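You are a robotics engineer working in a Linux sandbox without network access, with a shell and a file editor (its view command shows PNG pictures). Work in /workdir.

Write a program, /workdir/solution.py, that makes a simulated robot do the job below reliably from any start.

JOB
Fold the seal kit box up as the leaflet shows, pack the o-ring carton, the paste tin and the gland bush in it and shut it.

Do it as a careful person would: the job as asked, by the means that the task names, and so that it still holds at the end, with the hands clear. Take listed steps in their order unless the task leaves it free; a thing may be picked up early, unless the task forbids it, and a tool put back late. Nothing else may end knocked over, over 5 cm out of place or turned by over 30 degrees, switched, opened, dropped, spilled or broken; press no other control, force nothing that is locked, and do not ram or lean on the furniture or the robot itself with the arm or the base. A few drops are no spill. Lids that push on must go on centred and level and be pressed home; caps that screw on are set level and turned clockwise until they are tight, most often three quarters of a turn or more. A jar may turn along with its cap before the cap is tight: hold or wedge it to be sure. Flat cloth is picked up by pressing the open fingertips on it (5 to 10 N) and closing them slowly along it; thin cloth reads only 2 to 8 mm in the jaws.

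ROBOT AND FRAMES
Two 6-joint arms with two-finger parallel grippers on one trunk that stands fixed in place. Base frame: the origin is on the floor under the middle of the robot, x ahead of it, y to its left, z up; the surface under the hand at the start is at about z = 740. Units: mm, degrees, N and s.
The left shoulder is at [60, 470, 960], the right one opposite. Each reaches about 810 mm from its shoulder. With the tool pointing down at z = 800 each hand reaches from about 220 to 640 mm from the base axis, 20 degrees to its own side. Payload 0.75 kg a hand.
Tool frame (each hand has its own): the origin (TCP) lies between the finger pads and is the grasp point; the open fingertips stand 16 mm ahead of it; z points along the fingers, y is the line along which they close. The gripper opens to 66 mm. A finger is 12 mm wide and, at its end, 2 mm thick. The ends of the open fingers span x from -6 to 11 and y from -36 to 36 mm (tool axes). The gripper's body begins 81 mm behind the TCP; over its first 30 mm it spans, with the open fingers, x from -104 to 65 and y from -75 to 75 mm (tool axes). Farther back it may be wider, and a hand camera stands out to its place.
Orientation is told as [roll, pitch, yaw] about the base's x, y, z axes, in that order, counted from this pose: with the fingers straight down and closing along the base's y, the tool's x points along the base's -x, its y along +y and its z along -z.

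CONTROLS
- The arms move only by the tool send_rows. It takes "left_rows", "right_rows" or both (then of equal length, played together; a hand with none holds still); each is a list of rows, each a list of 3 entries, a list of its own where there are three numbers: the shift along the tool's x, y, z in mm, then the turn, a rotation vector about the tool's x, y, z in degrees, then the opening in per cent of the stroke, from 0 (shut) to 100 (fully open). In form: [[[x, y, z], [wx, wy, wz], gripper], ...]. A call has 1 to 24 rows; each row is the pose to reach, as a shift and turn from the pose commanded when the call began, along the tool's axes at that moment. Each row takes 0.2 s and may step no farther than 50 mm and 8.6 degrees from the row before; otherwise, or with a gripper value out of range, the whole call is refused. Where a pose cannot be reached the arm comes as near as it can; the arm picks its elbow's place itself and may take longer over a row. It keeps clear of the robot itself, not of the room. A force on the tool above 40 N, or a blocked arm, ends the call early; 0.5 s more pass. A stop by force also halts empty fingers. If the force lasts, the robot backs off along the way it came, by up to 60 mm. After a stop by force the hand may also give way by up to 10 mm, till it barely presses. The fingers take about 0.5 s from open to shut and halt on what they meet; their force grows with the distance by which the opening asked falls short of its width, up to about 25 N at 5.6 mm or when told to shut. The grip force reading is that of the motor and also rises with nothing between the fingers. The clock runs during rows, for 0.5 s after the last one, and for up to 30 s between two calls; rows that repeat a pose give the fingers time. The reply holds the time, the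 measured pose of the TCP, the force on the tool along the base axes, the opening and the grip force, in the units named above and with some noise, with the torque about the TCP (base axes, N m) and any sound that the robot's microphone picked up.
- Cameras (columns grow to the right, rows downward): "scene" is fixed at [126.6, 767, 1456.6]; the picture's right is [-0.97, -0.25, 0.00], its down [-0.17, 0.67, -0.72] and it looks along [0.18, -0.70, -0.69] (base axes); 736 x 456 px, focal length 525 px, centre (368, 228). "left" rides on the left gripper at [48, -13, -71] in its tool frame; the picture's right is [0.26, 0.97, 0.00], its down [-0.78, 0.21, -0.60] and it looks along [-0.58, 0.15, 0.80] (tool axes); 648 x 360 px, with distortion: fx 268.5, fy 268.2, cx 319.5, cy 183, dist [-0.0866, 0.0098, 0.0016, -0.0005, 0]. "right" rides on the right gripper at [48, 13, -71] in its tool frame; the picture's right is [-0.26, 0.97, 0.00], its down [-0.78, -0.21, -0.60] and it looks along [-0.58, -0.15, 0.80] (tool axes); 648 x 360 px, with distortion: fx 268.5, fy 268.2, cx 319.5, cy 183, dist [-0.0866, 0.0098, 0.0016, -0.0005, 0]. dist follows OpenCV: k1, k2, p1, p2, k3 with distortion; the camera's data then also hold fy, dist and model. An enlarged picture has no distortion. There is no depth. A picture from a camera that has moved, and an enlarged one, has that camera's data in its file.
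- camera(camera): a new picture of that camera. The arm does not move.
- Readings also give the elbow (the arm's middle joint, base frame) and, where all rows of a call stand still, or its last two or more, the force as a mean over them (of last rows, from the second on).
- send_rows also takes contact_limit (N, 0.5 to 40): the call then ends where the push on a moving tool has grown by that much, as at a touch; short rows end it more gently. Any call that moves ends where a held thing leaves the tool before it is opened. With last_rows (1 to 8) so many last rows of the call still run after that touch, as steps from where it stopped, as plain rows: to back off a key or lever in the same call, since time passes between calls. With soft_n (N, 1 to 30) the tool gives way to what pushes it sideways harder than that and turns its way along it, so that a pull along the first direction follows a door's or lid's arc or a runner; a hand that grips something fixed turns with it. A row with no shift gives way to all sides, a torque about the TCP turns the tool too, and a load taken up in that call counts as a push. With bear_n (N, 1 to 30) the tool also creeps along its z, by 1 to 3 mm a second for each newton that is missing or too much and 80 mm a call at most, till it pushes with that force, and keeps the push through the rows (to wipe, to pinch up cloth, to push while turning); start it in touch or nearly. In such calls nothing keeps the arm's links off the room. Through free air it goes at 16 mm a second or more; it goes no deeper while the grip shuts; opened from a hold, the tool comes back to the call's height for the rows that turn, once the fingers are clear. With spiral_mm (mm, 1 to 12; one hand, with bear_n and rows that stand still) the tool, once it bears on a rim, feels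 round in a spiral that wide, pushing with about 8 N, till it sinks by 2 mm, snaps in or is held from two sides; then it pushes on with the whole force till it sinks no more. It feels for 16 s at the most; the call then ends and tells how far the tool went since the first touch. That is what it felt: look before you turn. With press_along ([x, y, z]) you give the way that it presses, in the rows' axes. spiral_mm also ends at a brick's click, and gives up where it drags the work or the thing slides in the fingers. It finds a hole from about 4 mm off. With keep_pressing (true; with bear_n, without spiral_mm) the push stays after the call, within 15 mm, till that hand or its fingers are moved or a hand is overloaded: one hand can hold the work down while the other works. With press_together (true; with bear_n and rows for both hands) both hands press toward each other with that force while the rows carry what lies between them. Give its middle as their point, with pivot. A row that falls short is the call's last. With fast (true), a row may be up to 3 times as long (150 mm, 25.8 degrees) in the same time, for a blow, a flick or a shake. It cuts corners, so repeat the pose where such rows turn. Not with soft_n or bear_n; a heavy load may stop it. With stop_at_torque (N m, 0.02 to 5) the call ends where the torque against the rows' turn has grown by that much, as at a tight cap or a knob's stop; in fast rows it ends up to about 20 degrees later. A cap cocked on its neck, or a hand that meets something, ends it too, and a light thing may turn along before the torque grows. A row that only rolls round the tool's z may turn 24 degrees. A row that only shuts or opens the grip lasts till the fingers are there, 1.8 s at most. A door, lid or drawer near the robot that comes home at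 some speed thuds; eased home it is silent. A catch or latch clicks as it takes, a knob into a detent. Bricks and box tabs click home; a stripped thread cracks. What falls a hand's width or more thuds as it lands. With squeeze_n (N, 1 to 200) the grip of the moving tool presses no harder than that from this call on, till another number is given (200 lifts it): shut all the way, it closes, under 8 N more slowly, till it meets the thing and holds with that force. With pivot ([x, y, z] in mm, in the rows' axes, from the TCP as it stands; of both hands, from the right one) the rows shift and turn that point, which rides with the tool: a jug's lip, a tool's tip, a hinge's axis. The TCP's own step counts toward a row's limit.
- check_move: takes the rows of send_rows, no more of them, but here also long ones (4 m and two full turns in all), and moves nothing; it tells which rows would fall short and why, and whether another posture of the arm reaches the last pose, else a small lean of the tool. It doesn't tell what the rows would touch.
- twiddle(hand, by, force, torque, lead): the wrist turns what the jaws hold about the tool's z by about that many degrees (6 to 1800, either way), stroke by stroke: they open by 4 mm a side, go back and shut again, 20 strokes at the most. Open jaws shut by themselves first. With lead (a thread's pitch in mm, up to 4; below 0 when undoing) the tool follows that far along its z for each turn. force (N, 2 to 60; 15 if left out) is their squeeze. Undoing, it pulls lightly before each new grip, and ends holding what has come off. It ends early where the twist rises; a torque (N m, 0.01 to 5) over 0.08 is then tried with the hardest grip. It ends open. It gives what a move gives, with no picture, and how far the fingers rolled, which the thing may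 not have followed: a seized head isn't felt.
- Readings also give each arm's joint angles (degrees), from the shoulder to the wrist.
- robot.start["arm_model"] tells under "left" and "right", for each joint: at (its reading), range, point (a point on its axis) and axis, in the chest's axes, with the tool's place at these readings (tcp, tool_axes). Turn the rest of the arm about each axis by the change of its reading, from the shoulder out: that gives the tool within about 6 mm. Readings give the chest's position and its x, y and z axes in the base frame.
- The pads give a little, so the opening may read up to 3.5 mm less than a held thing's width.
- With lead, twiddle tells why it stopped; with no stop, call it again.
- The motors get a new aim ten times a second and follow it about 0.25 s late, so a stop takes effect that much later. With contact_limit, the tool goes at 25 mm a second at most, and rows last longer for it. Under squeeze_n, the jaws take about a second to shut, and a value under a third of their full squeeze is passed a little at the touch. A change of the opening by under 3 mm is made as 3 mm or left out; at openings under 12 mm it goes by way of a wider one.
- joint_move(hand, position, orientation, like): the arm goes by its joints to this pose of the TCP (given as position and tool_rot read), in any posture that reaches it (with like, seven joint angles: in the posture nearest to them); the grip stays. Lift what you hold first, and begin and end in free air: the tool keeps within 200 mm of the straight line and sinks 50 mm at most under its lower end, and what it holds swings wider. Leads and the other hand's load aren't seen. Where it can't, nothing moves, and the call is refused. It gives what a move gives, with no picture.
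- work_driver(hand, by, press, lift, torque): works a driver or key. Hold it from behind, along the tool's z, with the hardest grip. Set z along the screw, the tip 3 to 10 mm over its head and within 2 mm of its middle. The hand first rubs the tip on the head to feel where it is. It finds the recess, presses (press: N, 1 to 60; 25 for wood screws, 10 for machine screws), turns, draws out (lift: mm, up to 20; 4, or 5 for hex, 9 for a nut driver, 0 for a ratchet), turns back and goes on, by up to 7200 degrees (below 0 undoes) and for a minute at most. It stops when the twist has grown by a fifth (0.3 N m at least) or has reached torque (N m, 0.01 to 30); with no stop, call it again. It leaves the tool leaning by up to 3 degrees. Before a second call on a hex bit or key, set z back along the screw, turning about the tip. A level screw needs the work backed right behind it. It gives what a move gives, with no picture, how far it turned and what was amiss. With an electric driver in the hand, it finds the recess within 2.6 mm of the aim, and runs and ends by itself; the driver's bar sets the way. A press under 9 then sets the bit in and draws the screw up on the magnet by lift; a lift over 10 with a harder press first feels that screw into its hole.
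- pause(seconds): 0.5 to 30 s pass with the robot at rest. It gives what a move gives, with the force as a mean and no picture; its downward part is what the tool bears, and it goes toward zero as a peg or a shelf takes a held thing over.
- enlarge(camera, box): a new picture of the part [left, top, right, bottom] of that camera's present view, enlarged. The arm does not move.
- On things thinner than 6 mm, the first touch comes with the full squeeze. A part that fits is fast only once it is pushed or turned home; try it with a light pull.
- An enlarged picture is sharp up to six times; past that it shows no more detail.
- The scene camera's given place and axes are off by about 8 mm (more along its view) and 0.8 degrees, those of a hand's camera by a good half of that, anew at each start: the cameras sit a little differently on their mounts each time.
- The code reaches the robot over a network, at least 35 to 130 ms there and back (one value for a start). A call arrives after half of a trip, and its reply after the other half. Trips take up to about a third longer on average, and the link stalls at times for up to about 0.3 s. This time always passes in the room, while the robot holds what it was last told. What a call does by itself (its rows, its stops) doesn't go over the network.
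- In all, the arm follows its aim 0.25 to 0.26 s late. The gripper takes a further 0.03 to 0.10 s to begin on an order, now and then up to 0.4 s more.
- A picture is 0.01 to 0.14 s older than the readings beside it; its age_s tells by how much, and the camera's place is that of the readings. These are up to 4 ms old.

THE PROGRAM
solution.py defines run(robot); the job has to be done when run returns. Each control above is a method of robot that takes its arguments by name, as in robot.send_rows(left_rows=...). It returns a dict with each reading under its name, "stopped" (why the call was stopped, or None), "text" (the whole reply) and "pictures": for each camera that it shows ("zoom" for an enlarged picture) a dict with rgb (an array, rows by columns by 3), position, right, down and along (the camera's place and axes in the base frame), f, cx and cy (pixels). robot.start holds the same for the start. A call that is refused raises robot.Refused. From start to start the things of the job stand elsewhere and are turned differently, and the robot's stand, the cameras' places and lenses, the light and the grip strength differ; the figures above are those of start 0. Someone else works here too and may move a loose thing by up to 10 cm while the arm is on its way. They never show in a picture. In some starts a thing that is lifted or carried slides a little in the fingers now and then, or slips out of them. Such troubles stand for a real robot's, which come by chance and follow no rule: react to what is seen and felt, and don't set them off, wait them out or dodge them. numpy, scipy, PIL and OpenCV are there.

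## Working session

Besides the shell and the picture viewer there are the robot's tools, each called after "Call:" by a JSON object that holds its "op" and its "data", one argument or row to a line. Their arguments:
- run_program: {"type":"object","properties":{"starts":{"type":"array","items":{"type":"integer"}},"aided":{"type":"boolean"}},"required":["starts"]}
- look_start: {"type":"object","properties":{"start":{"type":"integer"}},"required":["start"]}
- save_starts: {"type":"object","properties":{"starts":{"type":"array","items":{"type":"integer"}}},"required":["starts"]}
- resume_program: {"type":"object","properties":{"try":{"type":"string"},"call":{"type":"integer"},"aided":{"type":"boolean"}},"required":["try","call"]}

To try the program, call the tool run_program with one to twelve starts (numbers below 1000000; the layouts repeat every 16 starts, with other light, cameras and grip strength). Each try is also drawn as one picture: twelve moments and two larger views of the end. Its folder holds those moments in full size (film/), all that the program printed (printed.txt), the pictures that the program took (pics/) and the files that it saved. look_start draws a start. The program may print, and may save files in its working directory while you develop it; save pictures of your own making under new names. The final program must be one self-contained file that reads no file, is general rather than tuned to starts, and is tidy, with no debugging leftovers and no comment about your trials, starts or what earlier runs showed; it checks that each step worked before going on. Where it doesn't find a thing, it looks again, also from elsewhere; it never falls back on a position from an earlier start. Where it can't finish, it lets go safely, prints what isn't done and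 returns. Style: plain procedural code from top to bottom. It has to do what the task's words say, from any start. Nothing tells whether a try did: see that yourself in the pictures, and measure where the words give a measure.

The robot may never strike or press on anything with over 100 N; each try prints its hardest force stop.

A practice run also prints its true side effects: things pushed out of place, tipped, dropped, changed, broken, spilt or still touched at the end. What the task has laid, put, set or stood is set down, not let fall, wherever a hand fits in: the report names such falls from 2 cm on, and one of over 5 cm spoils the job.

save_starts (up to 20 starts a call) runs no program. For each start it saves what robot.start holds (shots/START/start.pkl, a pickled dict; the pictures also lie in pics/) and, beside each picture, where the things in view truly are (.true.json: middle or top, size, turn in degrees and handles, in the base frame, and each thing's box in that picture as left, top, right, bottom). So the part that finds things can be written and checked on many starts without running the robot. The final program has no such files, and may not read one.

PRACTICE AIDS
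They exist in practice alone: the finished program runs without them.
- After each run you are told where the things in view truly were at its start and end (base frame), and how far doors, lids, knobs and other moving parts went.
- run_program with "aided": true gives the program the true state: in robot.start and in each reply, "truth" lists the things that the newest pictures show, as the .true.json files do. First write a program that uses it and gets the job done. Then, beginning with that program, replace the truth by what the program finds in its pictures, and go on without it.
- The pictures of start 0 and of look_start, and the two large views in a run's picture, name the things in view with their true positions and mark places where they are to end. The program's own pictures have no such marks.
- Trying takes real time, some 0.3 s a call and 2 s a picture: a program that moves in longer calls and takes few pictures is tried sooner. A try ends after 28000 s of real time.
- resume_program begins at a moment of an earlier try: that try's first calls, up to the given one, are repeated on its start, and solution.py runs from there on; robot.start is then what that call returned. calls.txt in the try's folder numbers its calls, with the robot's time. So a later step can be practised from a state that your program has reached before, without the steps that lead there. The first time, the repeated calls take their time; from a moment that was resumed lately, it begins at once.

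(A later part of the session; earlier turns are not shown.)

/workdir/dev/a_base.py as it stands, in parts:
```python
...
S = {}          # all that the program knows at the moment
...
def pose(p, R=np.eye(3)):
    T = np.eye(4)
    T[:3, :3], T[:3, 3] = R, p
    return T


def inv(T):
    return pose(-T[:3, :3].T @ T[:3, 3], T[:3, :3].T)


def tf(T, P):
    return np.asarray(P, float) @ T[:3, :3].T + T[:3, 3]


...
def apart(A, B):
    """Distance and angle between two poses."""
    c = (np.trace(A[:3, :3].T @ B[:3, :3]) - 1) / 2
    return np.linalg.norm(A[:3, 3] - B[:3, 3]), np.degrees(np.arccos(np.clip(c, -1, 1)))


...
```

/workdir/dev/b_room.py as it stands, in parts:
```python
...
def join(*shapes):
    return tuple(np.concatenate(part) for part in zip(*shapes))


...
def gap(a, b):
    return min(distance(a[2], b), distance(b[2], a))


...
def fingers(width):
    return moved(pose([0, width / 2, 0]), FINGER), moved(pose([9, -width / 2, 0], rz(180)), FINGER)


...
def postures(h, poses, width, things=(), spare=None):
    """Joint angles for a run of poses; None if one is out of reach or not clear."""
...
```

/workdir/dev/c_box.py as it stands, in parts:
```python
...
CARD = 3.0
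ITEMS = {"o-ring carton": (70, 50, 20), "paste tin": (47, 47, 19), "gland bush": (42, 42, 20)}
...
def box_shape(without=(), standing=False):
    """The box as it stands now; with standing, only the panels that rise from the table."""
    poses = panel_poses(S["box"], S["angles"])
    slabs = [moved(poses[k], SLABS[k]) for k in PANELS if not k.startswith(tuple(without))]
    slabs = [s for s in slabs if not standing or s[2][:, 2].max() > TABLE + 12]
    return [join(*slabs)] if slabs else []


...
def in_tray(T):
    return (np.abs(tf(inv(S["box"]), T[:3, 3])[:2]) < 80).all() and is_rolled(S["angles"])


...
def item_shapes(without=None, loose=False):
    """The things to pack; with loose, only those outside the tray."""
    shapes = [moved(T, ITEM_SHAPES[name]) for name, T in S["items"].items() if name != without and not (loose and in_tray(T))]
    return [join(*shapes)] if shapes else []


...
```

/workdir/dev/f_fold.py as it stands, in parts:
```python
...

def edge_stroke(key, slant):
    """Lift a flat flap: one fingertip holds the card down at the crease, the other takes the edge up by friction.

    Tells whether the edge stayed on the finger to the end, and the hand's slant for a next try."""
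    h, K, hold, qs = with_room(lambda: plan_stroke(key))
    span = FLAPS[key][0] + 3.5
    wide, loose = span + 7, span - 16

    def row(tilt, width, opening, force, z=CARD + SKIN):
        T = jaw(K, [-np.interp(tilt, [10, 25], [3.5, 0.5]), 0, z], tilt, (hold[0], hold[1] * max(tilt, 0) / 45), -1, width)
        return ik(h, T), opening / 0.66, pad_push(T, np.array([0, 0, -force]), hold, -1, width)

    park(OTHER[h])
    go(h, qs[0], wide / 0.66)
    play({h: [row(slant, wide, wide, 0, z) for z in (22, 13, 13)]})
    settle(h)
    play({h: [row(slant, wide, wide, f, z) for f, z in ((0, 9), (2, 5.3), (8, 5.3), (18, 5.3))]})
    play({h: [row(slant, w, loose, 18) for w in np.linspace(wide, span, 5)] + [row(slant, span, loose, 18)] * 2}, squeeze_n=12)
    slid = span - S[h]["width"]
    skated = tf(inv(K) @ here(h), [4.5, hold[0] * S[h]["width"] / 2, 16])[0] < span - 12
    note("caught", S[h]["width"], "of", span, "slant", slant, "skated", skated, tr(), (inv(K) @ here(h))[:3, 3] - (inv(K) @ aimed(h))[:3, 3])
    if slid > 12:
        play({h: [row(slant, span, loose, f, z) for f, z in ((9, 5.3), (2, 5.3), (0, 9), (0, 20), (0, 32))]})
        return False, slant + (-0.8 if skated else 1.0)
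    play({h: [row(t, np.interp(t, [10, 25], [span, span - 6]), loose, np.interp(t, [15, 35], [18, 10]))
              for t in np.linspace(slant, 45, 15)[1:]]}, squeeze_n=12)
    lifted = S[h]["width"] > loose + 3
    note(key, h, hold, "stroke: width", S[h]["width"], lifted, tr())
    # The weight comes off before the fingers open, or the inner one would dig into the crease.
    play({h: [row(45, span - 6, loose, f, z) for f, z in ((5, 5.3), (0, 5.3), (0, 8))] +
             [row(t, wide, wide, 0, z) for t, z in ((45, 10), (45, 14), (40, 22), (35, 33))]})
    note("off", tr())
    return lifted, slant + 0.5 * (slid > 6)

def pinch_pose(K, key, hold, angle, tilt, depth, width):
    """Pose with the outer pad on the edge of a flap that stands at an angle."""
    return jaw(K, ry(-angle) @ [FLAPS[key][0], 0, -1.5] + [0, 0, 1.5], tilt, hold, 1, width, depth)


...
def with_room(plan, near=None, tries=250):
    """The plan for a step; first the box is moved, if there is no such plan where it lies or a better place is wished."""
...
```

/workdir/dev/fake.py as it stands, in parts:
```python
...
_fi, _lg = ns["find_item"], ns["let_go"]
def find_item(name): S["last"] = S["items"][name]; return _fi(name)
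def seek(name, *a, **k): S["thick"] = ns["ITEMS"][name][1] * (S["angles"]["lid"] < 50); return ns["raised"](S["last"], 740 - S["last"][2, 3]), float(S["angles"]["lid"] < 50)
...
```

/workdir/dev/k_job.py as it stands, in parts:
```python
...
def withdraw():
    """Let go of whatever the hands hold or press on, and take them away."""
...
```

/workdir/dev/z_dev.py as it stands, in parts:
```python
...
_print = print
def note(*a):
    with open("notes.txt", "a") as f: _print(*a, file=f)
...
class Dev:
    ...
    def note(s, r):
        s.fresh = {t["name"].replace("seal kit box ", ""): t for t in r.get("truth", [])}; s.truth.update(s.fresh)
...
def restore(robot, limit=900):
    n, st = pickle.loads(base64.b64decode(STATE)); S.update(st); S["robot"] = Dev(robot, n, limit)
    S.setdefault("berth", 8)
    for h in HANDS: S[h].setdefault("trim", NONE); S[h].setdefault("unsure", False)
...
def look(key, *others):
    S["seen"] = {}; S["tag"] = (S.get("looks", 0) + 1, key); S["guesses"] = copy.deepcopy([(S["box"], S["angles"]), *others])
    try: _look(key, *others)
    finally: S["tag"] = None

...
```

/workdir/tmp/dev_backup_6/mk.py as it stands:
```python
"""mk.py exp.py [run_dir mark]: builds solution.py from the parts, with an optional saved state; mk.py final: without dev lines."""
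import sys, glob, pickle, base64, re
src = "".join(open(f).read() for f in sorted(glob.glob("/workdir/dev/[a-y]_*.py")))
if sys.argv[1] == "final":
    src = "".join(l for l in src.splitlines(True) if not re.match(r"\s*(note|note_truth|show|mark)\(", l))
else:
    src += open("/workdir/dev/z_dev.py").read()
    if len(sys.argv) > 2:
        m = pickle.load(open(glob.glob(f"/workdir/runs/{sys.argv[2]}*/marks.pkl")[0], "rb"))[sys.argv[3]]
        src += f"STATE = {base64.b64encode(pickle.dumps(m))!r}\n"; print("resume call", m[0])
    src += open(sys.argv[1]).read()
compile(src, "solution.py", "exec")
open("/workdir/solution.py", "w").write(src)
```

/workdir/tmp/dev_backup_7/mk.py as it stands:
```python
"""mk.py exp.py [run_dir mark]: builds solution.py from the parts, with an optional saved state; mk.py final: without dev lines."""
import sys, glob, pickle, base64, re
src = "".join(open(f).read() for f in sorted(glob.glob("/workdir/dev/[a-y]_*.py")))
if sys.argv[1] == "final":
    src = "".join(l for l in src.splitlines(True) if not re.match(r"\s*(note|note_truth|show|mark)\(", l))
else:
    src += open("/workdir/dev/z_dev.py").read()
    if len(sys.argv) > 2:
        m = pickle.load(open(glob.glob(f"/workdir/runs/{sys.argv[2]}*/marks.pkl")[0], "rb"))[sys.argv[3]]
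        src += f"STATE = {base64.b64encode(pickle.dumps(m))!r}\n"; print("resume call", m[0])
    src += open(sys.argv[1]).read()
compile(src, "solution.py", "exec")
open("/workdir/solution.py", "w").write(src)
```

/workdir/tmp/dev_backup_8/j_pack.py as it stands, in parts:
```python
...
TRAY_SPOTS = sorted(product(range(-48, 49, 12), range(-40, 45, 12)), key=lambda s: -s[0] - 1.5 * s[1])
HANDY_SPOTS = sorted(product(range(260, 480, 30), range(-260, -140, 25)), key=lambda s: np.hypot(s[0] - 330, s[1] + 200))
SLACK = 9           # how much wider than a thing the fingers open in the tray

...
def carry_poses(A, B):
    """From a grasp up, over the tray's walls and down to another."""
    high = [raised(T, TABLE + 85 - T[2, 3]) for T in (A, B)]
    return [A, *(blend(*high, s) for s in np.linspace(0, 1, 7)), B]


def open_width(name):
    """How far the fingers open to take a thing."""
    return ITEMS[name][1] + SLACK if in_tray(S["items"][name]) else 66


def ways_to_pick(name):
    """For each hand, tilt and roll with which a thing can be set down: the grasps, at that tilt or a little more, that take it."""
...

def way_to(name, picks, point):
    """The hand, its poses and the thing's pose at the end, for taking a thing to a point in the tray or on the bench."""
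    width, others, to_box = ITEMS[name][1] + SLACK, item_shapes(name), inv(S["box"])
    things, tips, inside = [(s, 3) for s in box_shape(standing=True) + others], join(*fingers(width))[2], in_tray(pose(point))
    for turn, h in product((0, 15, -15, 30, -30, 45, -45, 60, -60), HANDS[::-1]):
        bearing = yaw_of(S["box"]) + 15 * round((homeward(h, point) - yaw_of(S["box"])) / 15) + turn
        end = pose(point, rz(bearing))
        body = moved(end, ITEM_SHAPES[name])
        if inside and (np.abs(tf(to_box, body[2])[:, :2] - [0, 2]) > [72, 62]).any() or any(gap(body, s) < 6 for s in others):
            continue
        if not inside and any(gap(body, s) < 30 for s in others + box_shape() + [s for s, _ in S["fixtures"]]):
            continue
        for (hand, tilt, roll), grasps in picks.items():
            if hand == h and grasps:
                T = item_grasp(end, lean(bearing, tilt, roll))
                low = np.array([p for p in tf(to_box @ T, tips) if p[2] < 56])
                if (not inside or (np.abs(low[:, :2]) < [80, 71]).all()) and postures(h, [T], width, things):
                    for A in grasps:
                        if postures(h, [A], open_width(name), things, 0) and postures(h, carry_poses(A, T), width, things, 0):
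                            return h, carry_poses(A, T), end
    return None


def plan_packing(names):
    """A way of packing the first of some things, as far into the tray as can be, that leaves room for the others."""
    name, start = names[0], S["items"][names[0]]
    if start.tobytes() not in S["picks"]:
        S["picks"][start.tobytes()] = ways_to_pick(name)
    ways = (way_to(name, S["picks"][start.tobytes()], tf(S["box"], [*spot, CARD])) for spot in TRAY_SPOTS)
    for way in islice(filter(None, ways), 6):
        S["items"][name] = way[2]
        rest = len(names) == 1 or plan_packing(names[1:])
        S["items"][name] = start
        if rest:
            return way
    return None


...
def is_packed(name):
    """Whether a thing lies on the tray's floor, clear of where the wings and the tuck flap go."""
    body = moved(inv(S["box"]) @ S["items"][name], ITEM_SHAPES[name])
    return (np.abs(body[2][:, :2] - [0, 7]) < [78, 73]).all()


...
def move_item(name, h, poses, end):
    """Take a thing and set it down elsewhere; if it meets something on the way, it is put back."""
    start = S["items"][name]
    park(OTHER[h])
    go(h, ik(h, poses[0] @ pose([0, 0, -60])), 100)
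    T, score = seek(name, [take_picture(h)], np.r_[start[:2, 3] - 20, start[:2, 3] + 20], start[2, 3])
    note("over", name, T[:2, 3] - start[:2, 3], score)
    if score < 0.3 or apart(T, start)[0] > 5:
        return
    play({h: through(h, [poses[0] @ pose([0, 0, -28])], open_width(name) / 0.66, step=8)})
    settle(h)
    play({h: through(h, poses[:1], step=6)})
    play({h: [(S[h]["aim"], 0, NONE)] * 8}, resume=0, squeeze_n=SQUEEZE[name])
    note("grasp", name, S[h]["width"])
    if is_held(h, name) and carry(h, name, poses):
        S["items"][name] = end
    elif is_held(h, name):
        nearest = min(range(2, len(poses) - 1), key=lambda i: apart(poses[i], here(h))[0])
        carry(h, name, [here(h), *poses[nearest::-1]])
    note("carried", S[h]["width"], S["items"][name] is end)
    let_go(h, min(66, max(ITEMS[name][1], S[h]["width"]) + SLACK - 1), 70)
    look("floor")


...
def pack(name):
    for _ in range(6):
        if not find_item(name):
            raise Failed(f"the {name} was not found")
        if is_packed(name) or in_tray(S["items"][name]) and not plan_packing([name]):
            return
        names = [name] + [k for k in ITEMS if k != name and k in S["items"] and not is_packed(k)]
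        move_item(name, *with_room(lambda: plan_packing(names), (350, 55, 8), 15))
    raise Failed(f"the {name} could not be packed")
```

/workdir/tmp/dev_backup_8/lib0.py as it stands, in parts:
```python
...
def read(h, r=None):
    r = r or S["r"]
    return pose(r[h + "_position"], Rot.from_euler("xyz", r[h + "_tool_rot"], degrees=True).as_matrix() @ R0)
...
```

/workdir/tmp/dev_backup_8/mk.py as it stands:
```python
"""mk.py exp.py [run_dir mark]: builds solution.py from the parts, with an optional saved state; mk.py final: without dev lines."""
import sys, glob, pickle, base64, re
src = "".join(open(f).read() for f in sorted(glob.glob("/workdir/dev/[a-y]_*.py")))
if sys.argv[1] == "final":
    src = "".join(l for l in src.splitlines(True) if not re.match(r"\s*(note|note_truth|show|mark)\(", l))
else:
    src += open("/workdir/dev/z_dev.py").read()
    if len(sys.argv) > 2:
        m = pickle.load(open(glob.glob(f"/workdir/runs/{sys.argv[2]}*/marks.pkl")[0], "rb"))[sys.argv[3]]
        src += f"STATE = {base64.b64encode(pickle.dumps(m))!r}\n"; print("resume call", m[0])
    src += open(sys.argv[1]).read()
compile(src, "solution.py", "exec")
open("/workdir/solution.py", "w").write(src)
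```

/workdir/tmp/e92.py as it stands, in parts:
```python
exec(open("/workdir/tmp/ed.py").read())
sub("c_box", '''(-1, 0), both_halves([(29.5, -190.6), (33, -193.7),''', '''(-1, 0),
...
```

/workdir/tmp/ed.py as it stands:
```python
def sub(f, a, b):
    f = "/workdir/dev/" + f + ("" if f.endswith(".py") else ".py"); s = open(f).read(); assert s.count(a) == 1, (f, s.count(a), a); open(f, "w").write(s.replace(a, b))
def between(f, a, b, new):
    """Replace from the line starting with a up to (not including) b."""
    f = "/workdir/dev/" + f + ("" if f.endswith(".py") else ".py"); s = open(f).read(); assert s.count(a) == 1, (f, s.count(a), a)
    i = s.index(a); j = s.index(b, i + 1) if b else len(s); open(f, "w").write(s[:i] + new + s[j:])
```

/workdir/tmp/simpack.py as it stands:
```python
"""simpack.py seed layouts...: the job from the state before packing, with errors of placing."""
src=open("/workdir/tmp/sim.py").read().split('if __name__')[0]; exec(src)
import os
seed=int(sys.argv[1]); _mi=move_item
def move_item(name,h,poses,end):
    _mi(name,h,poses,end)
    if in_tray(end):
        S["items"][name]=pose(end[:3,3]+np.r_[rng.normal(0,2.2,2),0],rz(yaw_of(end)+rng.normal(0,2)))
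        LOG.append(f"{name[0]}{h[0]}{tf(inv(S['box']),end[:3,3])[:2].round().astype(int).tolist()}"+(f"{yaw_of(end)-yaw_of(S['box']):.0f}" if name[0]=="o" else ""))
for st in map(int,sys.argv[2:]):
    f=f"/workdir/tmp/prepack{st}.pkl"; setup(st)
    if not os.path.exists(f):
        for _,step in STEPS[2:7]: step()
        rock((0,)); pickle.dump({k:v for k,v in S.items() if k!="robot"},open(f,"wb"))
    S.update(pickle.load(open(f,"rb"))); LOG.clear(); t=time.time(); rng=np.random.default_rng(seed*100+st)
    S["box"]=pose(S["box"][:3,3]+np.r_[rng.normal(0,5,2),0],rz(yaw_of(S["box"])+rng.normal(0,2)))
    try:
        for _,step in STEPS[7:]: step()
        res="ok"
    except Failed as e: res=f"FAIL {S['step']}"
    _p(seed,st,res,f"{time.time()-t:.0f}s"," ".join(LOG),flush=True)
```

```bash
cd /workdir; cat > tmp/e93.py <<'EOF'
exec(open("/workdir/tmp/ed.py").read())
sub("j_pack", '''def way_to(name, picks, point):
    """The hand, its poses and the thing's pose at the end, for taking a thing to a point in the tray or on the bench."""
    width, others, to_box = ITEMS[name][1] + SLACK, item_shapes(name), inv(S["box"])
    things, tips, inside = [(s, 3) for s in box_shape(standing=True) + others], join(*fingers(width))[2], in_tray(pose(point))
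''', '''def way_to(name, picks, point, play_room=0):
    """The hand, its poses and the thing's pose at the end, for taking a thing to a point in the tray or on the bench."""
    width, others, to_box = ITEMS[name][1] + SLACK, item_shapes(name), inv(S["box"])
    things = [(s, 3) for s in box_shape(standing=True)] + [(s, 3 + play_room) for s in others]
    tips, inside = join(*fingers(width))[2], in_tray(pose(point))
''')
sub("j_pack", "any(gap(body, s) < 6 for s in others)", "any(gap(body, s) < 6 + play_room for s in others)")
sub("j_pack", "if postures(h, [A], open_width(name), things, 0) and postures(h, carry_poses(A, T), width, things, 0):",
              "if postures(h, [A], open_width(name), close, 0) and postures(h, carry_poses(A, T), width, close, 0):")
sub("j_pack", '''    things = [(s, 3) for s in box_shape(standing=True)] + [(s, 3 + play_room) for s in others]
''', '''    close = [(s, 3) for s in box_shape(standing=True) + others]
    things = close + [(s, 3 + play_room) for s in others]
''')
between("j_pack", "def plan_packing(names):", "def find_item", '''def plan_packing(names, play_room=0):
    """A way of packing the first of some things, as far into the tray as can be, that leaves room for the others.

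    Each thing is given more room than the one before it, as none will come to lie just where it is planned."""
    name, start = names[0], S["items"][names[0]]
    if start.tobytes() not in S["picks"]:
        S["picks"][start.tobytes()] = ways_to_pick(name)
    ways = (way_to(name, S["picks"][start.tobytes()], tf(S["box"], [*spot, CARD]), play_room) for spot in TRAY_SPOTS)
    for way in islice(filter(None, ways), 6):
        S["items"][name] = way[2]
        rest = len(names) == 1 or plan_packing(names[1:], play_room + S["allowance"])
        S["items"][name] = start
        if rest:
            return name, *way
    return None


def next_move(names):
    """The move that packs the first of some things or, if the tray has no room for it, shifts a thing that lies there."""
    packed = [k for k in S["items"] if k not in names and in_tray(S["items"][k])]
    for S["allowance"], order in product((3, 0), [names] + [[k] + names for k in packed[::-1]]):
        try:
            return with_room(lambda: plan_packing(order), (350, 55, 8), 15)
        except NoRoom:
            continue
    raise NoRoom(f"the tray has no room for the {names[0]}")


''')
EOF
echo
```

```text
(no output)
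```

```bash
cd /workdir; cat > tmp/e93.py <<'EOF'
exec(open("/workdir/tmp/ed.py").read())
sub("j_pack", '''def way_to(name, picks, point):
    """The hand, its poses and the thing's pose at the end, for taking a thing to a point in the tray or on the bench."""
    width, others, to_box = ITEMS[name][1] + SLACK, item_shapes(name), inv(S["box"])
    things, tips, inside = [(s, 3) for s in box_shape(standing=True) + others], join(*fingers(width))[2], in_tray(pose(point))
''', '''def way_to(name, picks, point, leeway=0):
    """The hand, its poses and the thing's pose at the end, for taking a thing to a point in the tray or on the bench."""
    width, others, to_box = ITEMS[name][1] + SLACK, item_shapes(name), inv(S["box"])
    things, tips, inside = [(s, 3) for s in box_shape(standing=True) + others], join(*fingers(width))[2], in_tray(pose(point))
    at_end = things + [(s, 3 + leeway) for s in others if leeway]
''')
sub("j_pack", "any(gap(body, s) < 6 for s in others)", "any(gap(body, s) < 6 + leeway for s in others)")
sub("j_pack", "and postures(h, [T], width, things):", "and postures(h, [T], width, at_end):")
between("j_pack", "def plan_packing(names):", "def find_item", '''def plan_packing(names, allowance, leeway=0):
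    """A way of packing the first of some things, as far into the tray as can be, that leaves room for the others.

    As no thing will come to lie just where it is planned, each is given more leeway than the one before it."""
    name, start = names[0], S["items"][names[0]]
    if start.tobytes() not in S["picks"]:
        S["picks"][start.tobytes()] = ways_to_pick(name)
    ways = (way_to(name, S["picks"][start.tobytes()], tf(S["box"], [*spot, CARD]), leeway) for spot in TRAY_SPOTS)
    for way in islice(filter(None, ways), 8):
        S["items"][name] = way[2]
        rest = len(names) == 1 or plan_packing(names[1:], allowance, leeway + allowance)
        S["items"][name] = start
        if rest:
            return name, *way
    return None


def plan_move(names):
    """The move that packs the first of some things or, if the tray has no room for it, shifts a thing that lies there."""
    packed = [k for k, T in S["items"].items() if k not in names and in_tray(T)]
    ways = (plan_packing(order, allowance) for order in [names] + [[k] + names for k in packed[::-1]] for allowance in (3, 0))
    return next(filter(None, ways), None)


''')
sub("j_pack", '''        if is_packed(name) or in_tray(S["items"][name]) and not plan_packing([name]):
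''', '''        if is_packed(name) or in_tray(S["items"][name]) and not plan_packing([name], 0):
''')
sub("j_pack", '''        move_item(name, *with_room(lambda: plan_packing(names), (350, 55, 8), 15))
''', '''        way = plan_packing(names, 3)
        if not way:
            S["wish"] = PACKING_PLACE
            way = with_room(lambda: plan_move(names), PACKING_PLACE, 15)
        move_item(*way)
''')
sub("j_pack", '''SLACK = 9 ''', '''PACKING_PLACE = (350, 55, 8)
SLACK = 9 ''')
sub("j_pack", '''    if score < 0.3 or apart(T, start)[0] > 5:
        return
''', '''    if score < 0.3:
        return
    if apart(T, start)[0] > 5:
        S["items"][name] = T
        return
''')
EOF
python3 tmp/e93.py; export OMP_NUM_THREADS=1; time (for s in 1; do for l in $(seq 0 15); do echo $s $l; done; done | timeout 570 xargs -P 2 -L1 python3 tmp/simpack.py | sort -k2 -n | cut -c1-170)
```

```text
1 0 ok 10s [pack:oc>[350, 55],8] or[36, 8]-180 pr[-36, 20] gr[-24, -28]
1 1 ok 24s [pack:oc>[350, 75],20] or[36, 8]-180 pr[-36, 20] gr[-24, -28]
1 2 ok 4s or[-36, -16]-180 pr[36, 32] gl[36, -28]
1 3 ok 32s [pack:oc>[350, 55],8] or[36, -4]-180 pr[-36, -4] gr[-24, 44]
1 4 ok 8s [pack:oc>[350, 55],8] or[36, 8]-180 pr[-36, 20] gr[-24, -40]
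1 5 ok 22s [pack:oc>[350, 55],8] or[-36, 20]-180 pr[48, 20] gr[24, -28]
1 6 ok 2s or[24, 20]-120 pl[-48, 20] gr[-24, -28]
1 7 ok 60s [aside o-ring carton [260, -210]] [pack:oc>[350, 55],8] or[0, 20]-105 or[0, 20]-120 pr[48, -16] gl[-36, -28]
1 8 ok 15s [pack:oc>[350, 55],8] or[36, -4]-180 pr[-48, -4] gr[-24, 44]
1 9 ok 109s [aside paste tin [320, -160]] [pack:oc>[350, 55],8] or[36, -4]-180 pr[-48, -4] gr[-24, 44]
1 10 ok 20s [pack:oc>[350, 55],8] or[36, -4]-180 pr[-24, 32] gr[-36, -16]
1 11 ok 2s ol[36, 20]-180 pr[-36, 20] gl[24, -40]
1 12 ok 9s [pack:oc>[350, 55],8] or[36, 8]-180 pr[-36, 20] gr[-24, -28]
1 13 ok 8s [pack:oc>[350, 55],8] or[36, 8]-180 pr[-36, 20] gr[-24, -40]
1 14 ok 11s [pack:oc>[350, 75],8] or[24, 20]-120 pr[-36, 20] gl[-12, -28]
1 15 ok 14s [pack:oc>[380, 75],14] or[36, 8]-180 pr[-36, 20] gl[-12, -40]
real	3m1.536s
user	5m54.896s
sys	0m0.584s
```

```bash
cd /workdir; export OMP_NUM_THREADS=1; for s in 2 3 4; do for l in $(seq 0 15); do echo $s $l; done; done | timeout 575 xargs -P 2 -L1 python3 tmp/simpack.py > tmp/sp.txt; wc -l tmp/sp.txt; awk '{n=gsub(/ [opg][lr]\[/,"&"); if ($3!="ok" || n!=3 || gsub(/\[pack|\[shut/,"&")>1) print}' tmp/sp.txt | cut -c1-190
```

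```text
48 tmp/sp.txt
2 7 ok 62s [aside o-ring carton [260, -210]] [pack:oc>[350, 55],8] or[0, 20]-105 or[0, 20]-120 pr[48, -16] gr[-24, -40]
4 9 ok 63s [pack:oc>[410, 55],20] or[36, -4]-180 [pack:pt>[410, 55],8] pl[-24, 32] gr[-24, -16]
```

```bash
cd /workdir; cat dev/x41.py; cat > dev/x50.py <<'EOF'
def run(robot):
    restore(robot, 900)
    for slant in (-3.8, -3.8, -3.8, -4.8, -4.8, -4.8, -1.8, -1.8, -1.8):
        if edge_stroke("far", slant)[0]: break
        look("far")
    withdraw()
    _print("".join(l[:75] + "\n" for l in open("notes.txt") if "caught" in l or "stroke:" in l))
EOF
python3 dev/mk.py dev/x50.py 083_start1009 find_things
```

```text
def run(robot):
    restore(robot, 3000); S["clicks"] = 0; steps(4)
resume call 57
```

Call:
{"op": "resume_program", "data": {
  "try": "083_start1009",
  "call": 57,
  "aided": true
}}

```text
start 1009: the program ran to its end; ended at 300 s after 91 calls; force stops 0; side effects: none; picture: runs/084_start1009/film.png
truly, at the start (base frame, mm): seal kit box middle [305.0, 217.0, 741.0], turned 31.0 degrees; o-ring carton middle [258.0, -134.0, 750.0], turned -31.0 degrees; seal kit box inside top [304.0, 218.0, 743.0], turned 31.0 degrees; paste tin middle [469.0, -13.0, 749.0], turned -44.0 degrees; gland bush middle [492.0, -104.0, 750.0], turned -167.0 degrees; seal kit box leaflet middle [659.0, 292.0, 873.0], turned -93.0 degrees; seal kit box right side middle [402.0, 274.0, 741.0], turned to -0.0 degrees (shut 90.0, open 0.0); seal kit box right back ear middle [347.0, 366.0, 741.0], turned to 0.0 degrees (shut 90.0, open 0.0); jack ram middle [382.0, -257.0, 820.0], turned -90.0 degrees; seal kit box inner wall middle [389.0, 75.0, 741.0], turned to -0.0 degrees (shut 90.0, open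 0.0); seal kit box right front ear middle [456.0, 181.0, 741.0], turned to -0.0 degrees (shut 90.0, open 0.0); seal kit box left front ear middle [263.0, 68.0, 741.0], turned to -0.0 degrees (shut 90.0, open 0.0); seal kit box wall top middle [374.0, 100.0, 741.0], turned to -0.0 degrees (shut 90.0, open 0.0); oil tank middle [462.0, -267.0, 808.0], turned -90.0 degrees; wiper ring middle [294.0, -259.0, 769.0], turned -90.0 degrees; seal kit box front wall middle [359.0, 125.0, 741.0], turned to -0.0 degrees (shut 90.0, open 0.0)
truly, at the end (base frame, mm): seal kit box middle [279.0, 202.0, 742.0], turned 30.0 degrees; seal kit box inside top [278.0, 203.0, 743.0], turned 30.0 degrees; paste tin middle [469.0, -13.0, 749.0], turned -44.0 degrees; gland bush middle [492.0, -104.0, 750.0], turned -167.0 degrees; jack ram middle [382.0, -257.0, 820.0], turned -90.0 degrees; ram cylinder middle [466.0, -357.0, 805.0], turned -90.0 degrees; top nut middle [374.0, -349.0, 771.0], turned -90.0 degrees; oil tank middle [462.0, -267.0, 808.0], turned -90.0 degrees; tank o-ring middle [282.0, -354.0, 769.0], turned -90.0 degrees; wiper ring middle [294.0, -259.0, 769.0], turned -90.0 degrees; seal kit box right back ear middle [324.0, 350.0, 742.0], turned to 0.0 degrees (shut 90.0, open 0.0); jack parts board middle [374.0, -309.0, 755.0], turned -90.0 degrees; seal kit box right lid wing middle [262.0, 437.0, 742.0], turned to 0.0 degrees (shut 90.0, open 0.0); seal kit box right side middle [377.0, 257.0, 742.0], turned to 0.1 degrees (shut 90.0, open 0.0); seal kit box back wall middle [226.0, 295.0, 742.0], turned to 0.0 degrees (shut 90.0, open 0.0); jack base middle [389.0, -540.0, 788.0], turned -90.0 degrees
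truly, parts that move: seal kit box right side turns from 90 (shut) to 0 (open) degrees: -0 at the start, -0 to 0.6 on the way, 0.1 at the end; seal kit box right back ear turns from 90 (shut) to 0 (open) degrees: 0 at the start, 0 to 0.1 on the way, 0 at the end; seal kit box inner wall turns from 90 (shut) to 0 (open) degrees: -0 at the start, -0 to -0 on the way, -0 at the end; seal kit box right front ear turns from 90 (shut) to 0 (open) degrees: -0 at the start, -0 to -0 on the way, 0 at the end; seal kit box left front ear turns from 90 (shut) to 0 (open) degrees: -0 at the start, -0 to -0 on the way, 0 at the end; seal kit box wall top turns from 90 (shut) to 0 (open) degrees: -0 at the start, -0 to -0 on the way, 0 at the end; seal kit box front wall turns from 90 (shut) to 0 (open) degrees: -0 at the start, -0 to 0.1 on the way, 0.1 at the end; seal kit box right lid wing turns from 90 (shut) to 0 (open) degrees: 0 at the start, 0 to 0 on the way, 0 at the end
caught 41.7 of 54.5 slant -3.8 skated False  box [306.0, 217.0, 741.0] 31.0
caught 43.0 of 54.5 slant -3.8 skated False  box [303.0, 215.0, 741.0] 31.0
far left (1, 0) stroke: width 37.2 False  box [297.0, 214.0, 741.0] 32.0 t0
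caught 39.6 of 54.5 slant -3.8 skated False  box [296.0, 212.0, 741.0] 32.0
caught 39.3 of 54.5 slant -4.8 skated False  box [290.0, 209.0, 742.0] 32.0
caught 38.4 of 54.5 slant -4.8 skated False  box [285.0, 207.0, 741.0] 31.0
caught 39.3 of 54.5 slant -4.8 skated False  box [280.0, 205.0, 741.0] 31.0
caught 54.8 of 54.5 slant -1.8 skated False  box [271.0, 201.0, 741.0] 30.0
far left (1, 0) stroke: width 37.6 False  box [274.0, 201.0, 742.0] 30.0 t0
caught 55.2 of 54.5 slant -1.8 skated False far=0.6 box [275.0, 201.0, 741.
far left (1, 0) stroke: width 38.5 False  box [277.0, 202.0, 741.0] 30.0 t0
caught 50.4 of 54.5 slant -1.8 skated False  box [278.0, 202.0, 742.0] 30.0
far left (1, 0) stroke: width 38.4 False  box [279.0, 202.0, 741.0] 30.0 t0
```

```bash
cd /workdir; cat > tmp/mkx.py <<'EOF'
import re,sys
src=open("/workdir/dev/f_fold.py").read()
f=src[src.index("def edge_stroke"):src.index("def pinch_pose")]
f=f.replace("def edge_stroke(key, slant):","def edge_stroke(key, slant, SQ=12, FN=18, U0=3.5):").replace("squeeze_n=12","squeeze_n=SQ").replace("(18, 5.3)","(FN, 5.3)").replace("loose, 18)","loose, FN)").replace("[18, 10]","[FN, 10]").replace("[3.5, 0.5]","[U0, 0.5]")
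open("/workdir/dev/x50.py","w").write(f+f'''
def run(robot):
    restore(robot, 900)
    for way in {sys.argv[1]}:
        note("stroke:", way)
        if edge_stroke("far", *way)[0]: break
        look("far")
    withdraw()
    _print("".join(l[:62].strip() + "\\n" for l in open("notes.txt") if "caught" in l or "stroke:" in l))
''')
EOF
python3 tmp/mkx.py "[(-2.6,16,23)]*4+[(-2.6,9,18)]*3"; python3 dev/mk.py dev/x50.py 083_start1009 find_things
```

```text
resume call 57
```

Call:
{"op": "resume_program", "data": {
  "try": "083_start1009",
  "call": 57,
  "aided": true
}}

```text
start 1009: the program ran to its end; ended at 209 s after 39 calls; force stops 0; side effects: none; picture: runs/085_start1009/film.png
truly, at the start (base frame, mm): seal kit box middle [305.0, 217.0, 741.0], turned 31.0 degrees; o-ring carton middle [258.0, -134.0, 750.0], turned -31.0 degrees; seal kit box inside top [304.0, 218.0, 743.0], turned 31.0 degrees; paste tin middle [469.0, -13.0, 749.0], turned -44.0 degrees; gland bush middle [492.0, -104.0, 750.0], turned -167.0 degrees; seal kit box leaflet middle [659.0, 292.0, 873.0], turned -93.0 degrees; seal kit box right side middle [402.0, 274.0, 741.0], turned to -0.0 degrees (shut 90.0, open 0.0); seal kit box right back ear middle [347.0, 366.0, 741.0], turned to 0.0 degrees (shut 90.0, open 0.0); jack ram middle [382.0, -257.0, 820.0], turned -90.0 degrees; seal kit box inner wall middle [389.0, 75.0, 741.0], turned to -0.0 degrees (shut 90.0, open 0.0); seal kit box right front ear middle [456.0, 181.0, 741.0], turned to -0.0 degrees (shut 90.0, open 0.0); seal kit box left front ear middle [263.0, 68.0, 741.0], turned to -0.0 degrees (shut 90.0, open 0.0); seal kit box wall top middle [374.0, 100.0, 741.0], turned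 to -0.0 degrees (shut 90.0, open 0.0); oil tank middle [462.0, -267.0, 808.0], turned -90.0 degrees; wiper ring middle [294.0, -259.0, 769.0], turned -90.0 degrees; seal kit box front wall middle [359.0, 125.0, 741.0], turned to -0.0 degrees (shut 90.0, open 0.0)
truly, at the end (base frame, mm): seal kit box middle [304.0, 217.0, 742.0], turned 32.0 degrees; seal kit box inside top [303.0, 219.0, 743.0], turned 32.0 degrees; paste tin middle [469.0, -13.0, 749.0], turned -44.0 degrees; gland bush middle [492.0, -104.0, 750.0], turned -167.0 degrees; jack ram middle [382.0, -257.0, 820.0], turned -90.0 degrees; ram cylinder middle [466.0, -357.0, 805.0], turned -90.0 degrees; top nut middle [374.0, -349.0, 771.0], turned -90.0 degrees; oil tank middle [462.0, -267.0, 808.0], turned -90.0 degrees; tank o-ring middle [282.0, -354.0, 769.0], turned -90.0 degrees; seal kit box right back ear middle [341.0, 366.0, 751.0], turned to 0.0 degrees (shut 90.0, open 0.0); wiper ring middle [294.0, -259.0, 769.0], turned -90.0 degrees; jack parts board middle [374.0, -309.0, 755.0], turned -90.0 degrees; seal kit box right side middle [397.0, 276.0, 751.0], turned to 21.3 degrees (shut 90.0, open 0.0); seal kit box right lid wing middle [278.0, 451.0, 742.0], turned to 0.0 degrees (shut 90.0, open 0.0); seal kit box back wall middle [247.0, 308.0, 742.0], turned to 0.0 degrees (shut 90.0, open 0.0); seal kit box lid middle [193.0, 395.0, 742.0], turned to -0.0 degrees (shut 90.0, open 0.0)
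truly, parts that move: seal kit box right side turns from 90 (shut) to 0 (open) degrees: -0 at the start, -0 to 50.2 on the way, 21.3 at the end; seal kit box right back ear turns from 90 (shut) to 0 (open) degrees: 0 at the start, 0 to 0 on the way, 0 at the end; seal kit box inner wall turns from 90 (shut) to 0 (open) degrees: -0 at the start, -0 to -0 on the way, -0 at the end; seal kit box right front ear turns from 90 (shut) to 0 (open) degrees: -0 at the start, -0 to 0.1 on the way, 0.1 at the end; seal kit box left front ear turns from 90 (shut) to 0 (open) degrees: -0 at the start, -0 to -0 on the way, 0 at the end; seal kit box wall top turns from 90 (shut) to 0 (open) degrees: -0 at the start, -0 to -0 on the way, -0 at the end; seal kit box front wall turns from 90 (shut) to 0 (open) degrees: -0 at the start, -0 to 0.1 on the way, 0.1 at the end; seal kit box back wall turns from 90 (shut) to 0 (open) degrees: -0 at the start, -0 to -0 on the way, 0 at the end
stroke: (-2.6, 16, 23)
caught 53.2 of 54.5 slant -2.6 skated False  box [307.0, 218.0
far left (1, 0) stroke: width 38.2 False  box [304.0, 218.0, 7
stroke: (-2.6, 16, 23)
caught 52.9 of 54.5 slant -2.6 skated False far=0.6 box [306.0
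far left (1, 0) stroke: width 37.9 False  box [304.0, 220.0, 7
stroke: (-2.6, 16, 23)
caught 52.8 of 54.5 slant -2.6 skated False  box [305.0, 220.0
far left (1, 0) stroke: width 38.4 False far=2.8 box [304.0, 2
stroke: (-2.6, 16, 23)
caught 53.4 of 54.5 slant -2.6 skated False far=2.8 box [305.0
far left (1, 0) stroke: width 47.2 True far=50.2 box [304.0, 2
```

```bash
cd /workdir; python3 dev/mk.py final && python3 tmp/lint.py | grep -v "^{" && timeout 400 python3 dev/fake.py 12 2>&1 | grep -v notes.txt | tail -3; cp solution.py tmp/final_v2.py
```

```text
unused top run
unused local on_bench {'h', 'qs'}
unused local plan_drag {'K'}
unused local plan_strip {'last'}
long lines []
The box is folded, packed and shut.
calls 596
```

Call:
{"op": "run_program", "data": {
  "starts": [1012,1013,1014,1015,1016,1017,1018,1019,1020,1021,1022,1023]
}}

```text
start 1012: the program ran to its end; ended at 1750 s after 707 calls; force stops 0; side effects: none; picture: runs/086_start1012/film.png
truly, at the start (base frame, mm): seal kit box middle [290.0, 115.0, 741.0], turned 13.0 degrees; o-ring carton middle [437.0, -105.0, 750.0], turned -169.0 degrees; seal kit box inside top [289.0, 117.0, 743.0], turned 13.0 degrees; paste tin middle [241.0, -223.0, 749.0], turned 2.0 degrees; gland bush middle [380.0, -261.0, 750.0], turned 134.0 degrees; seal kit box front wall middle [315.0, 11.0, 741.0], turned to -0.0 degrees (shut 90.0, open 0.0); seal kit box right front ear middle [424.0, 37.0, 741.0], turned to -0.0 degrees (shut 90.0, open 0.0); seal kit box wall top middle [321.0, -17.0, 741.0], turned to -0.0 degrees (shut 90.0, open 0.0); seal kit box right side middle [399.0, 141.0, 741.0], turned to 0.0 degrees (shut 90.0, open 0.0); seal kit box inner wall middle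 [328.0, -45.0, 741.0], turned to -0.0 degrees (shut 90.0, open 0.0); seal kit box left front ear middle [206.0, -16.0, 741.0], turned to -0.0 degrees (shut 90.0, open 0.0); seal kit box left side middle [181.0, 89.0, 741.0], turned to 0.0 degrees (shut 90.0, open 0.0); seal kit box back wall middle [265.0, 219.0, 741.0], turned to -0.0 degrees (shut 90.0, open 0.0); jack ram middle [382.0, -357.0, 820.0], turned -90.0 degrees; seal kit box right back ear middle [374.0, 245.0, 741.0], turned to 0.0 degrees (shut 90.0, open 0.0); seal kit box leaflet middle [617.0, 146.0, 873.0], turned -88.0 degrees
truly, at the end (base frame, mm): seal kit box inside top [349.0, 60.0, 743.0], turned 8.0 degrees; jack ram middle [382.0, -357.0, 820.0], turned -90.0 degrees; oil tank middle [462.0, -367.0, 808.0], turned -90.0 degrees; wiper ring middle [294.0, -359.0, 769.0], turned -90.0 degrees; ram cylinder middle [466.0, -457.0, 805.0], turned -90.0 degrees; top nut middle [374.0, -449.0, 771.0], turned -90.0 degrees; tank o-ring middle [282.0, -454.0, 769.0], turned -90.0 degrees; jack parts board middle [374.0, -409.0, 755.0], turned -90.0 degrees; seal kit box back wall middle [338.0, 140.0, 767.0], turned to 87.7 degrees (shut 90.0, open 0.0); seal kit box left back ear middle [281.0, 128.0, 767.0], turned to 89.5 degrees (shut 90.0, open 0.0); seal kit box lid middle [348.0, 65.0, 789.0], turned to 94.8 degrees (shut 90.0, open 0.0); jack base middle [389.0, -640.0, 788.0], turned -90.0 degrees; seal kit box leaflet middle [617.0, 146.0, 873.0], turned -88.0 degrees; seal kit box right lid wing middle [430.0, 74.0, 769.0], turned to 88.9 degrees (shut 90.0, open 0.0); seal kit box right side middle [435.0, 70.0, 767.0], turned to 89.7 degrees (shut 90.0, open 0.0); seal kit box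 wall top middle [360.0, -20.0, 793.0], turned to 89.0 degrees (shut 90.0, open 0.0)
truly, parts that move: seal kit box front wall turns from 90 (shut) to 0 (open) degrees: -0 at the start, -2.9 to 90.6 on the way, 89.4 at the end; seal kit box right front ear turns from 90 (shut) to 0 (open) degrees: -0 at the start, -33.5 to 147.9 on the way, 89.6 at the end; seal kit box wall top turns from 90 (shut) to 0 (open) degrees: -0 at the start, -0.8 to 98 on the way, 89 at the end; seal kit box right side turns from 90 (shut) to 0 (open) degrees: 0 at the start, 0 to 149.7 on the way, 89.7 at the end; seal kit box inner wall turns from 90 (shut) to 0 (open) degrees: -0 at the start, -0 to 111 on the way, 90.2 at the end; seal kit box left front ear turns from 90 (shut) to 0 (open) degrees: -0 at the start, -43.5 to 147.5 on the way, 89.6 at the end; seal kit box left side turns from 90 (shut) to 0 (open) degrees: 0 at the start, 0 to 152.1 on the way, 90 at the end; seal kit box back wall turns from 90 (shut) to 0 (open) degrees: -0 at the start, -0.8 to 90.7 on the way, 87.7 at the end
Trouble while folding the sides up: there is no place on the bench where the hands can do the next step.
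The box is folded, packed and shut.

start 1013: the program ran to its end; ended at 1532 s after 650 calls; force stops 0; side effects: none; picture: runs/086_start1013/film.png
truly, at the start (base frame, mm): seal kit box middle [399.0, 102.0, 741.0], turned 16.0 degrees; o-ring carton middle [274.0, -108.0, 750.0], turned 17.0 degrees; seal kit box inside top [398.0, 104.0, 743.0], turned 16.0 degrees; paste tin middle [496.0, -179.0, 749.0], turned -55.0 degrees; gland bush middle [637.0, -136.0, 750.0], turned -26.0 degrees; jack ram middle [432.0, -307.0, 820.0], turned -90.0 degrees; seal kit box left side middle [291.0, 72.0, 741.0], turned to 0.0 degrees (shut 90.0, open 0.0); wiper ring middle [344.0, -309.0, 769.0], turned -90.0 degrees; seal kit box left front ear middle [320.0, -31.0, 741.0], turned to -0.0 degrees (shut 90.0, open 0.0); seal kit box left back ear middle [262.0, 175.0, 741.0], turned to 0.0 degrees (shut 90.0, open 0.0); seal kit box back wall middle [370.0, 206.0, 741.0], turned to -0.0 degrees (shut 90.0, open 0.0); seal kit box inner wall middle [443.0, -56.0, 741.0], turned to -0.0 degrees (shut 90.0, open 0.0); seal kit box wall top middle [436.0, -29.0, 741.0], turned to -0.0 degrees (shut 90.0, open 0.0); seal kit box front wall middle [428.0, -1.0, 741.0], turned to -0.0 degrees (shut 90.0, open 0.0); oil tank middle [512.0, -317.0, 808.0], turned -90.0 degrees; seal kit box right side middle [507.0, 133.0, 741.0], turned to 0.0 degrees (shut 90.0, open 0.0)
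truly, at the end (base frame, mm): seal kit box middle [359.0, 61.0, 741.0], turned 8.0 degrees; seal kit box inside top [359.0, 62.0, 743.0], turned 8.0 degrees; jack ram middle [432.0, -307.0, 820.0], turned -90.0 degrees; tank o-ring middle [332.0, -404.0, 769.0], turned -90.0 degrees; wiper ring middle [344.0, -309.0, 769.0], turned -90.0 degrees; top nut middle [424.0, -399.0, 771.0], turned -90.0 degrees; oil tank middle [512.0, -317.0, 808.0], turned -90.0 degrees; ram cylinder middle [516.0, -407.0, 805.0], turned -90.0 degrees; jack parts board middle [424.0, -359.0, 755.0], turned -90.0 degrees; seal kit box back wall middle [349.0, 142.0, 767.0], turned to 87.7 degrees (shut 90.0, open 0.0); seal kit box left back ear middle [292.0, 131.0, 767.0], turned to 89.5 degrees (shut 90.0, open 0.0); jack base middle [439.0, -590.0, 788.0], turned -90.0 degrees; seal kit box lid middle [358.0, 68.0, 789.0], turned to 94.8 degrees (shut 90.0, open 0.0); seal kit box right lid wing middle [439.0, 76.0, 769.0], turned to 92.1 degrees (shut 90.0, open 0.0); seal kit box right side middle [445.0, 72.0, 767.0], turned to 89.7 degrees (shut 90.0, open 0.0); seal kit box left lid wing middle [277.0, 54.0, 769.0], turned to 89.2 degrees (shut 90.0, open 0.0)
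truly, parts that move: seal kit box left side turns from 90 (shut) to 0 (open) degrees: 0 at the start, 0 to 151.4 on the way, 89.8 at the end; seal kit box left front ear turns from 90 (shut) to 0 (open) degrees: -0 at the start, -39.8 to 147.1 on the way, 89.6 at the end; seal kit box left back ear turns from 90 (shut) to 0 (open) degrees: 0 at the start, -40.2 to 148.5 on the way, 89.5 at the end; seal kit box back wall turns from 90 (shut) to 0 (open) degrees: -0 at the start, -1.3 to 91.2 on the way, 87.7 at the end; seal kit box inner wall turns from 90 (shut) to 0 (open) degrees: -0 at the start, -0 to 109 on the way, 89.4 at the end; seal kit box wall top turns from 90 (shut) to 0 (open) degrees: -0 at the start, -0.5 to 96.9 on the way, 89.8 at the end; seal kit box front wall turns from 90 (shut) to 0 (open) degrees: -0 at the start, -1.3 to 90.5 on the way, 89.4 at the end; seal kit box right side turns from 90 (shut) to 0 (open) degrees: 0 at the start, 0 to 149.2 on the way, 89.7 at the end
The box is folded, packed and shut.

start 1014: the program ran to its end; ended at 1587 s after 645 calls; force stops 0; side effects: none; picture: runs/086_start1014/film.png
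truly, at the start (base frame, mm): seal kit box middle [297.0, 114.0, 741.0], turned 22.0 degrees; o-ring carton middle [232.0, -237.0, 750.0], turned 16.0 degrees; seal kit box inside top [297.0, 116.0, 743.0], turned 22.0 degrees; paste tin middle [366.0, -128.0, 749.0], turned 112.0 degrees; gland bush middle [326.0, -233.0, 750.0], turned 139.0 degrees; seal kit box front wall middle [337.0, 14.0, 741.0], turned to -0.0 degrees (shut 90.0, open 0.0); seal kit box wall top middle [348.0, -13.0, 741.0], turned to -0.0 degrees (shut 90.0, open 0.0); seal kit box right front ear middle [441.0, 55.0, 741.0], turned to -0.0 degrees (shut 90.0, open 0.0); seal kit box right side middle [402.0, 155.0, 741.0], turned to -0.0 degrees (shut 90.0, open 0.0); seal kit box inner wall middle [358.0, -39.0, 741.0], turned to -0.0 degrees (shut 90.0, open 0.0); seal kit box left front ear middle [233.0, -27.0, 741.0], turned to -0.0 degrees (shut 90.0, open 0.0); seal kit box left side middle [193.0, 73.0, 741.0], turned to 0.0 degrees (shut 90.0, open 0.0); seal kit box back wall middle [258.0, 214.0, 741.0], turned to -0.0 degrees (shut 90.0, open 0.0); jack ram middle [382.0, -357.0, 820.0], turned -90.0 degrees; seal kit box leaflet middle [620.0, 63.0, 873.0], turned -103.0 degrees; seal kit box right back ear middle [362.0, 255.0, 741.0], turned to 0.0 degrees (shut 90.0, open 0.0)
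truly, at the end (base frame, mm): seal kit box middle [346.0, 58.0, 741.0], turned 9.0 degrees; seal kit box inside top [346.0, 60.0, 743.0], turned 9.0 degrees; jack ram middle [382.0, -357.0, 820.0], turned -90.0 degrees; oil tank middle [462.0, -367.0, 808.0], turned -90.0 degrees; wiper ring middle [294.0, -359.0, 769.0], turned -90.0 degrees; ram cylinder middle [466.0, -457.0, 805.0], turned -90.0 degrees; top nut middle [374.0, -449.0, 771.0], turned -90.0 degrees; tank o-ring middle [282.0, -454.0, 769.0], turned -90.0 degrees; jack parts board middle [374.0, -409.0, 755.0], turned -90.0 degrees; seal kit box back wall middle [334.0, 140.0, 767.0], turned to 87.7 degrees (shut 90.0, open 0.0); seal kit box left back ear middle [277.0, 127.0, 767.0], turned to 89.5 degrees (shut 90.0, open 0.0); seal kit box lid middle [345.0, 65.0, 789.0], turned to 94.8 degrees (shut 90.0, open 0.0); jack base middle [389.0, -640.0, 788.0], turned -90.0 degrees; seal kit box right lid wing middle [427.0, 75.0, 769.0], turned to 90.3 degrees (shut 90.0, open 0.0); seal kit box right side middle [432.0, 71.0, 767.0], turned to 90.7 degrees (shut 90.0, open 0.0); seal kit box wall top middle [358.0, -19.0, 793.0], turned to 83.7 degrees (shut 90.0, open 0.0)
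truly, parts that move: seal kit box front wall turns from 90 (shut) to 0 (open) degrees: -0 at the start, -4.1 to 90.5 on the way, 89.5 at the end; seal kit box wall top turns from 90 (shut) to 0 (open) degrees: -0 at the start, -0.7 to 98 on the way, 83.7 at the end; seal kit box right front ear turns from 90 (shut) to 0 (open) degrees: -0 at the start, -45.7 to 148.2 on the way, 89.6 at the end; seal kit box right side turns from 90 (shut) to 0 (open) degrees: -0 at the start, -0 to 152.5 on the way, 90.7 at the end; seal kit box inner wall turns from 90 (shut) to 0 (open) degrees: -0 at the start, -0 to 110 on the way, 95.5 at the end; seal kit box left front ear turns from 90 (shut) to 0 (open) degrees: -0 at the start, -35.7 to 148.6 on the way, 89.6 at the end; seal kit box left side turns from 90 (shut) to 0 (open) degrees: 0 at the start, 0 to 150 on the way, 89.9 at the end; seal kit box back wall turns from 90 (shut) to 0 (open) degrees: -0 at the start, -1 to 91.1 on the way, 87.7 at the end
The box is folded, packed and shut.

start 1015: the program ran to its end; ended at 1557 s after 649 calls; force stops 0; side effects: none; picture: runs/086_start1015/film.png
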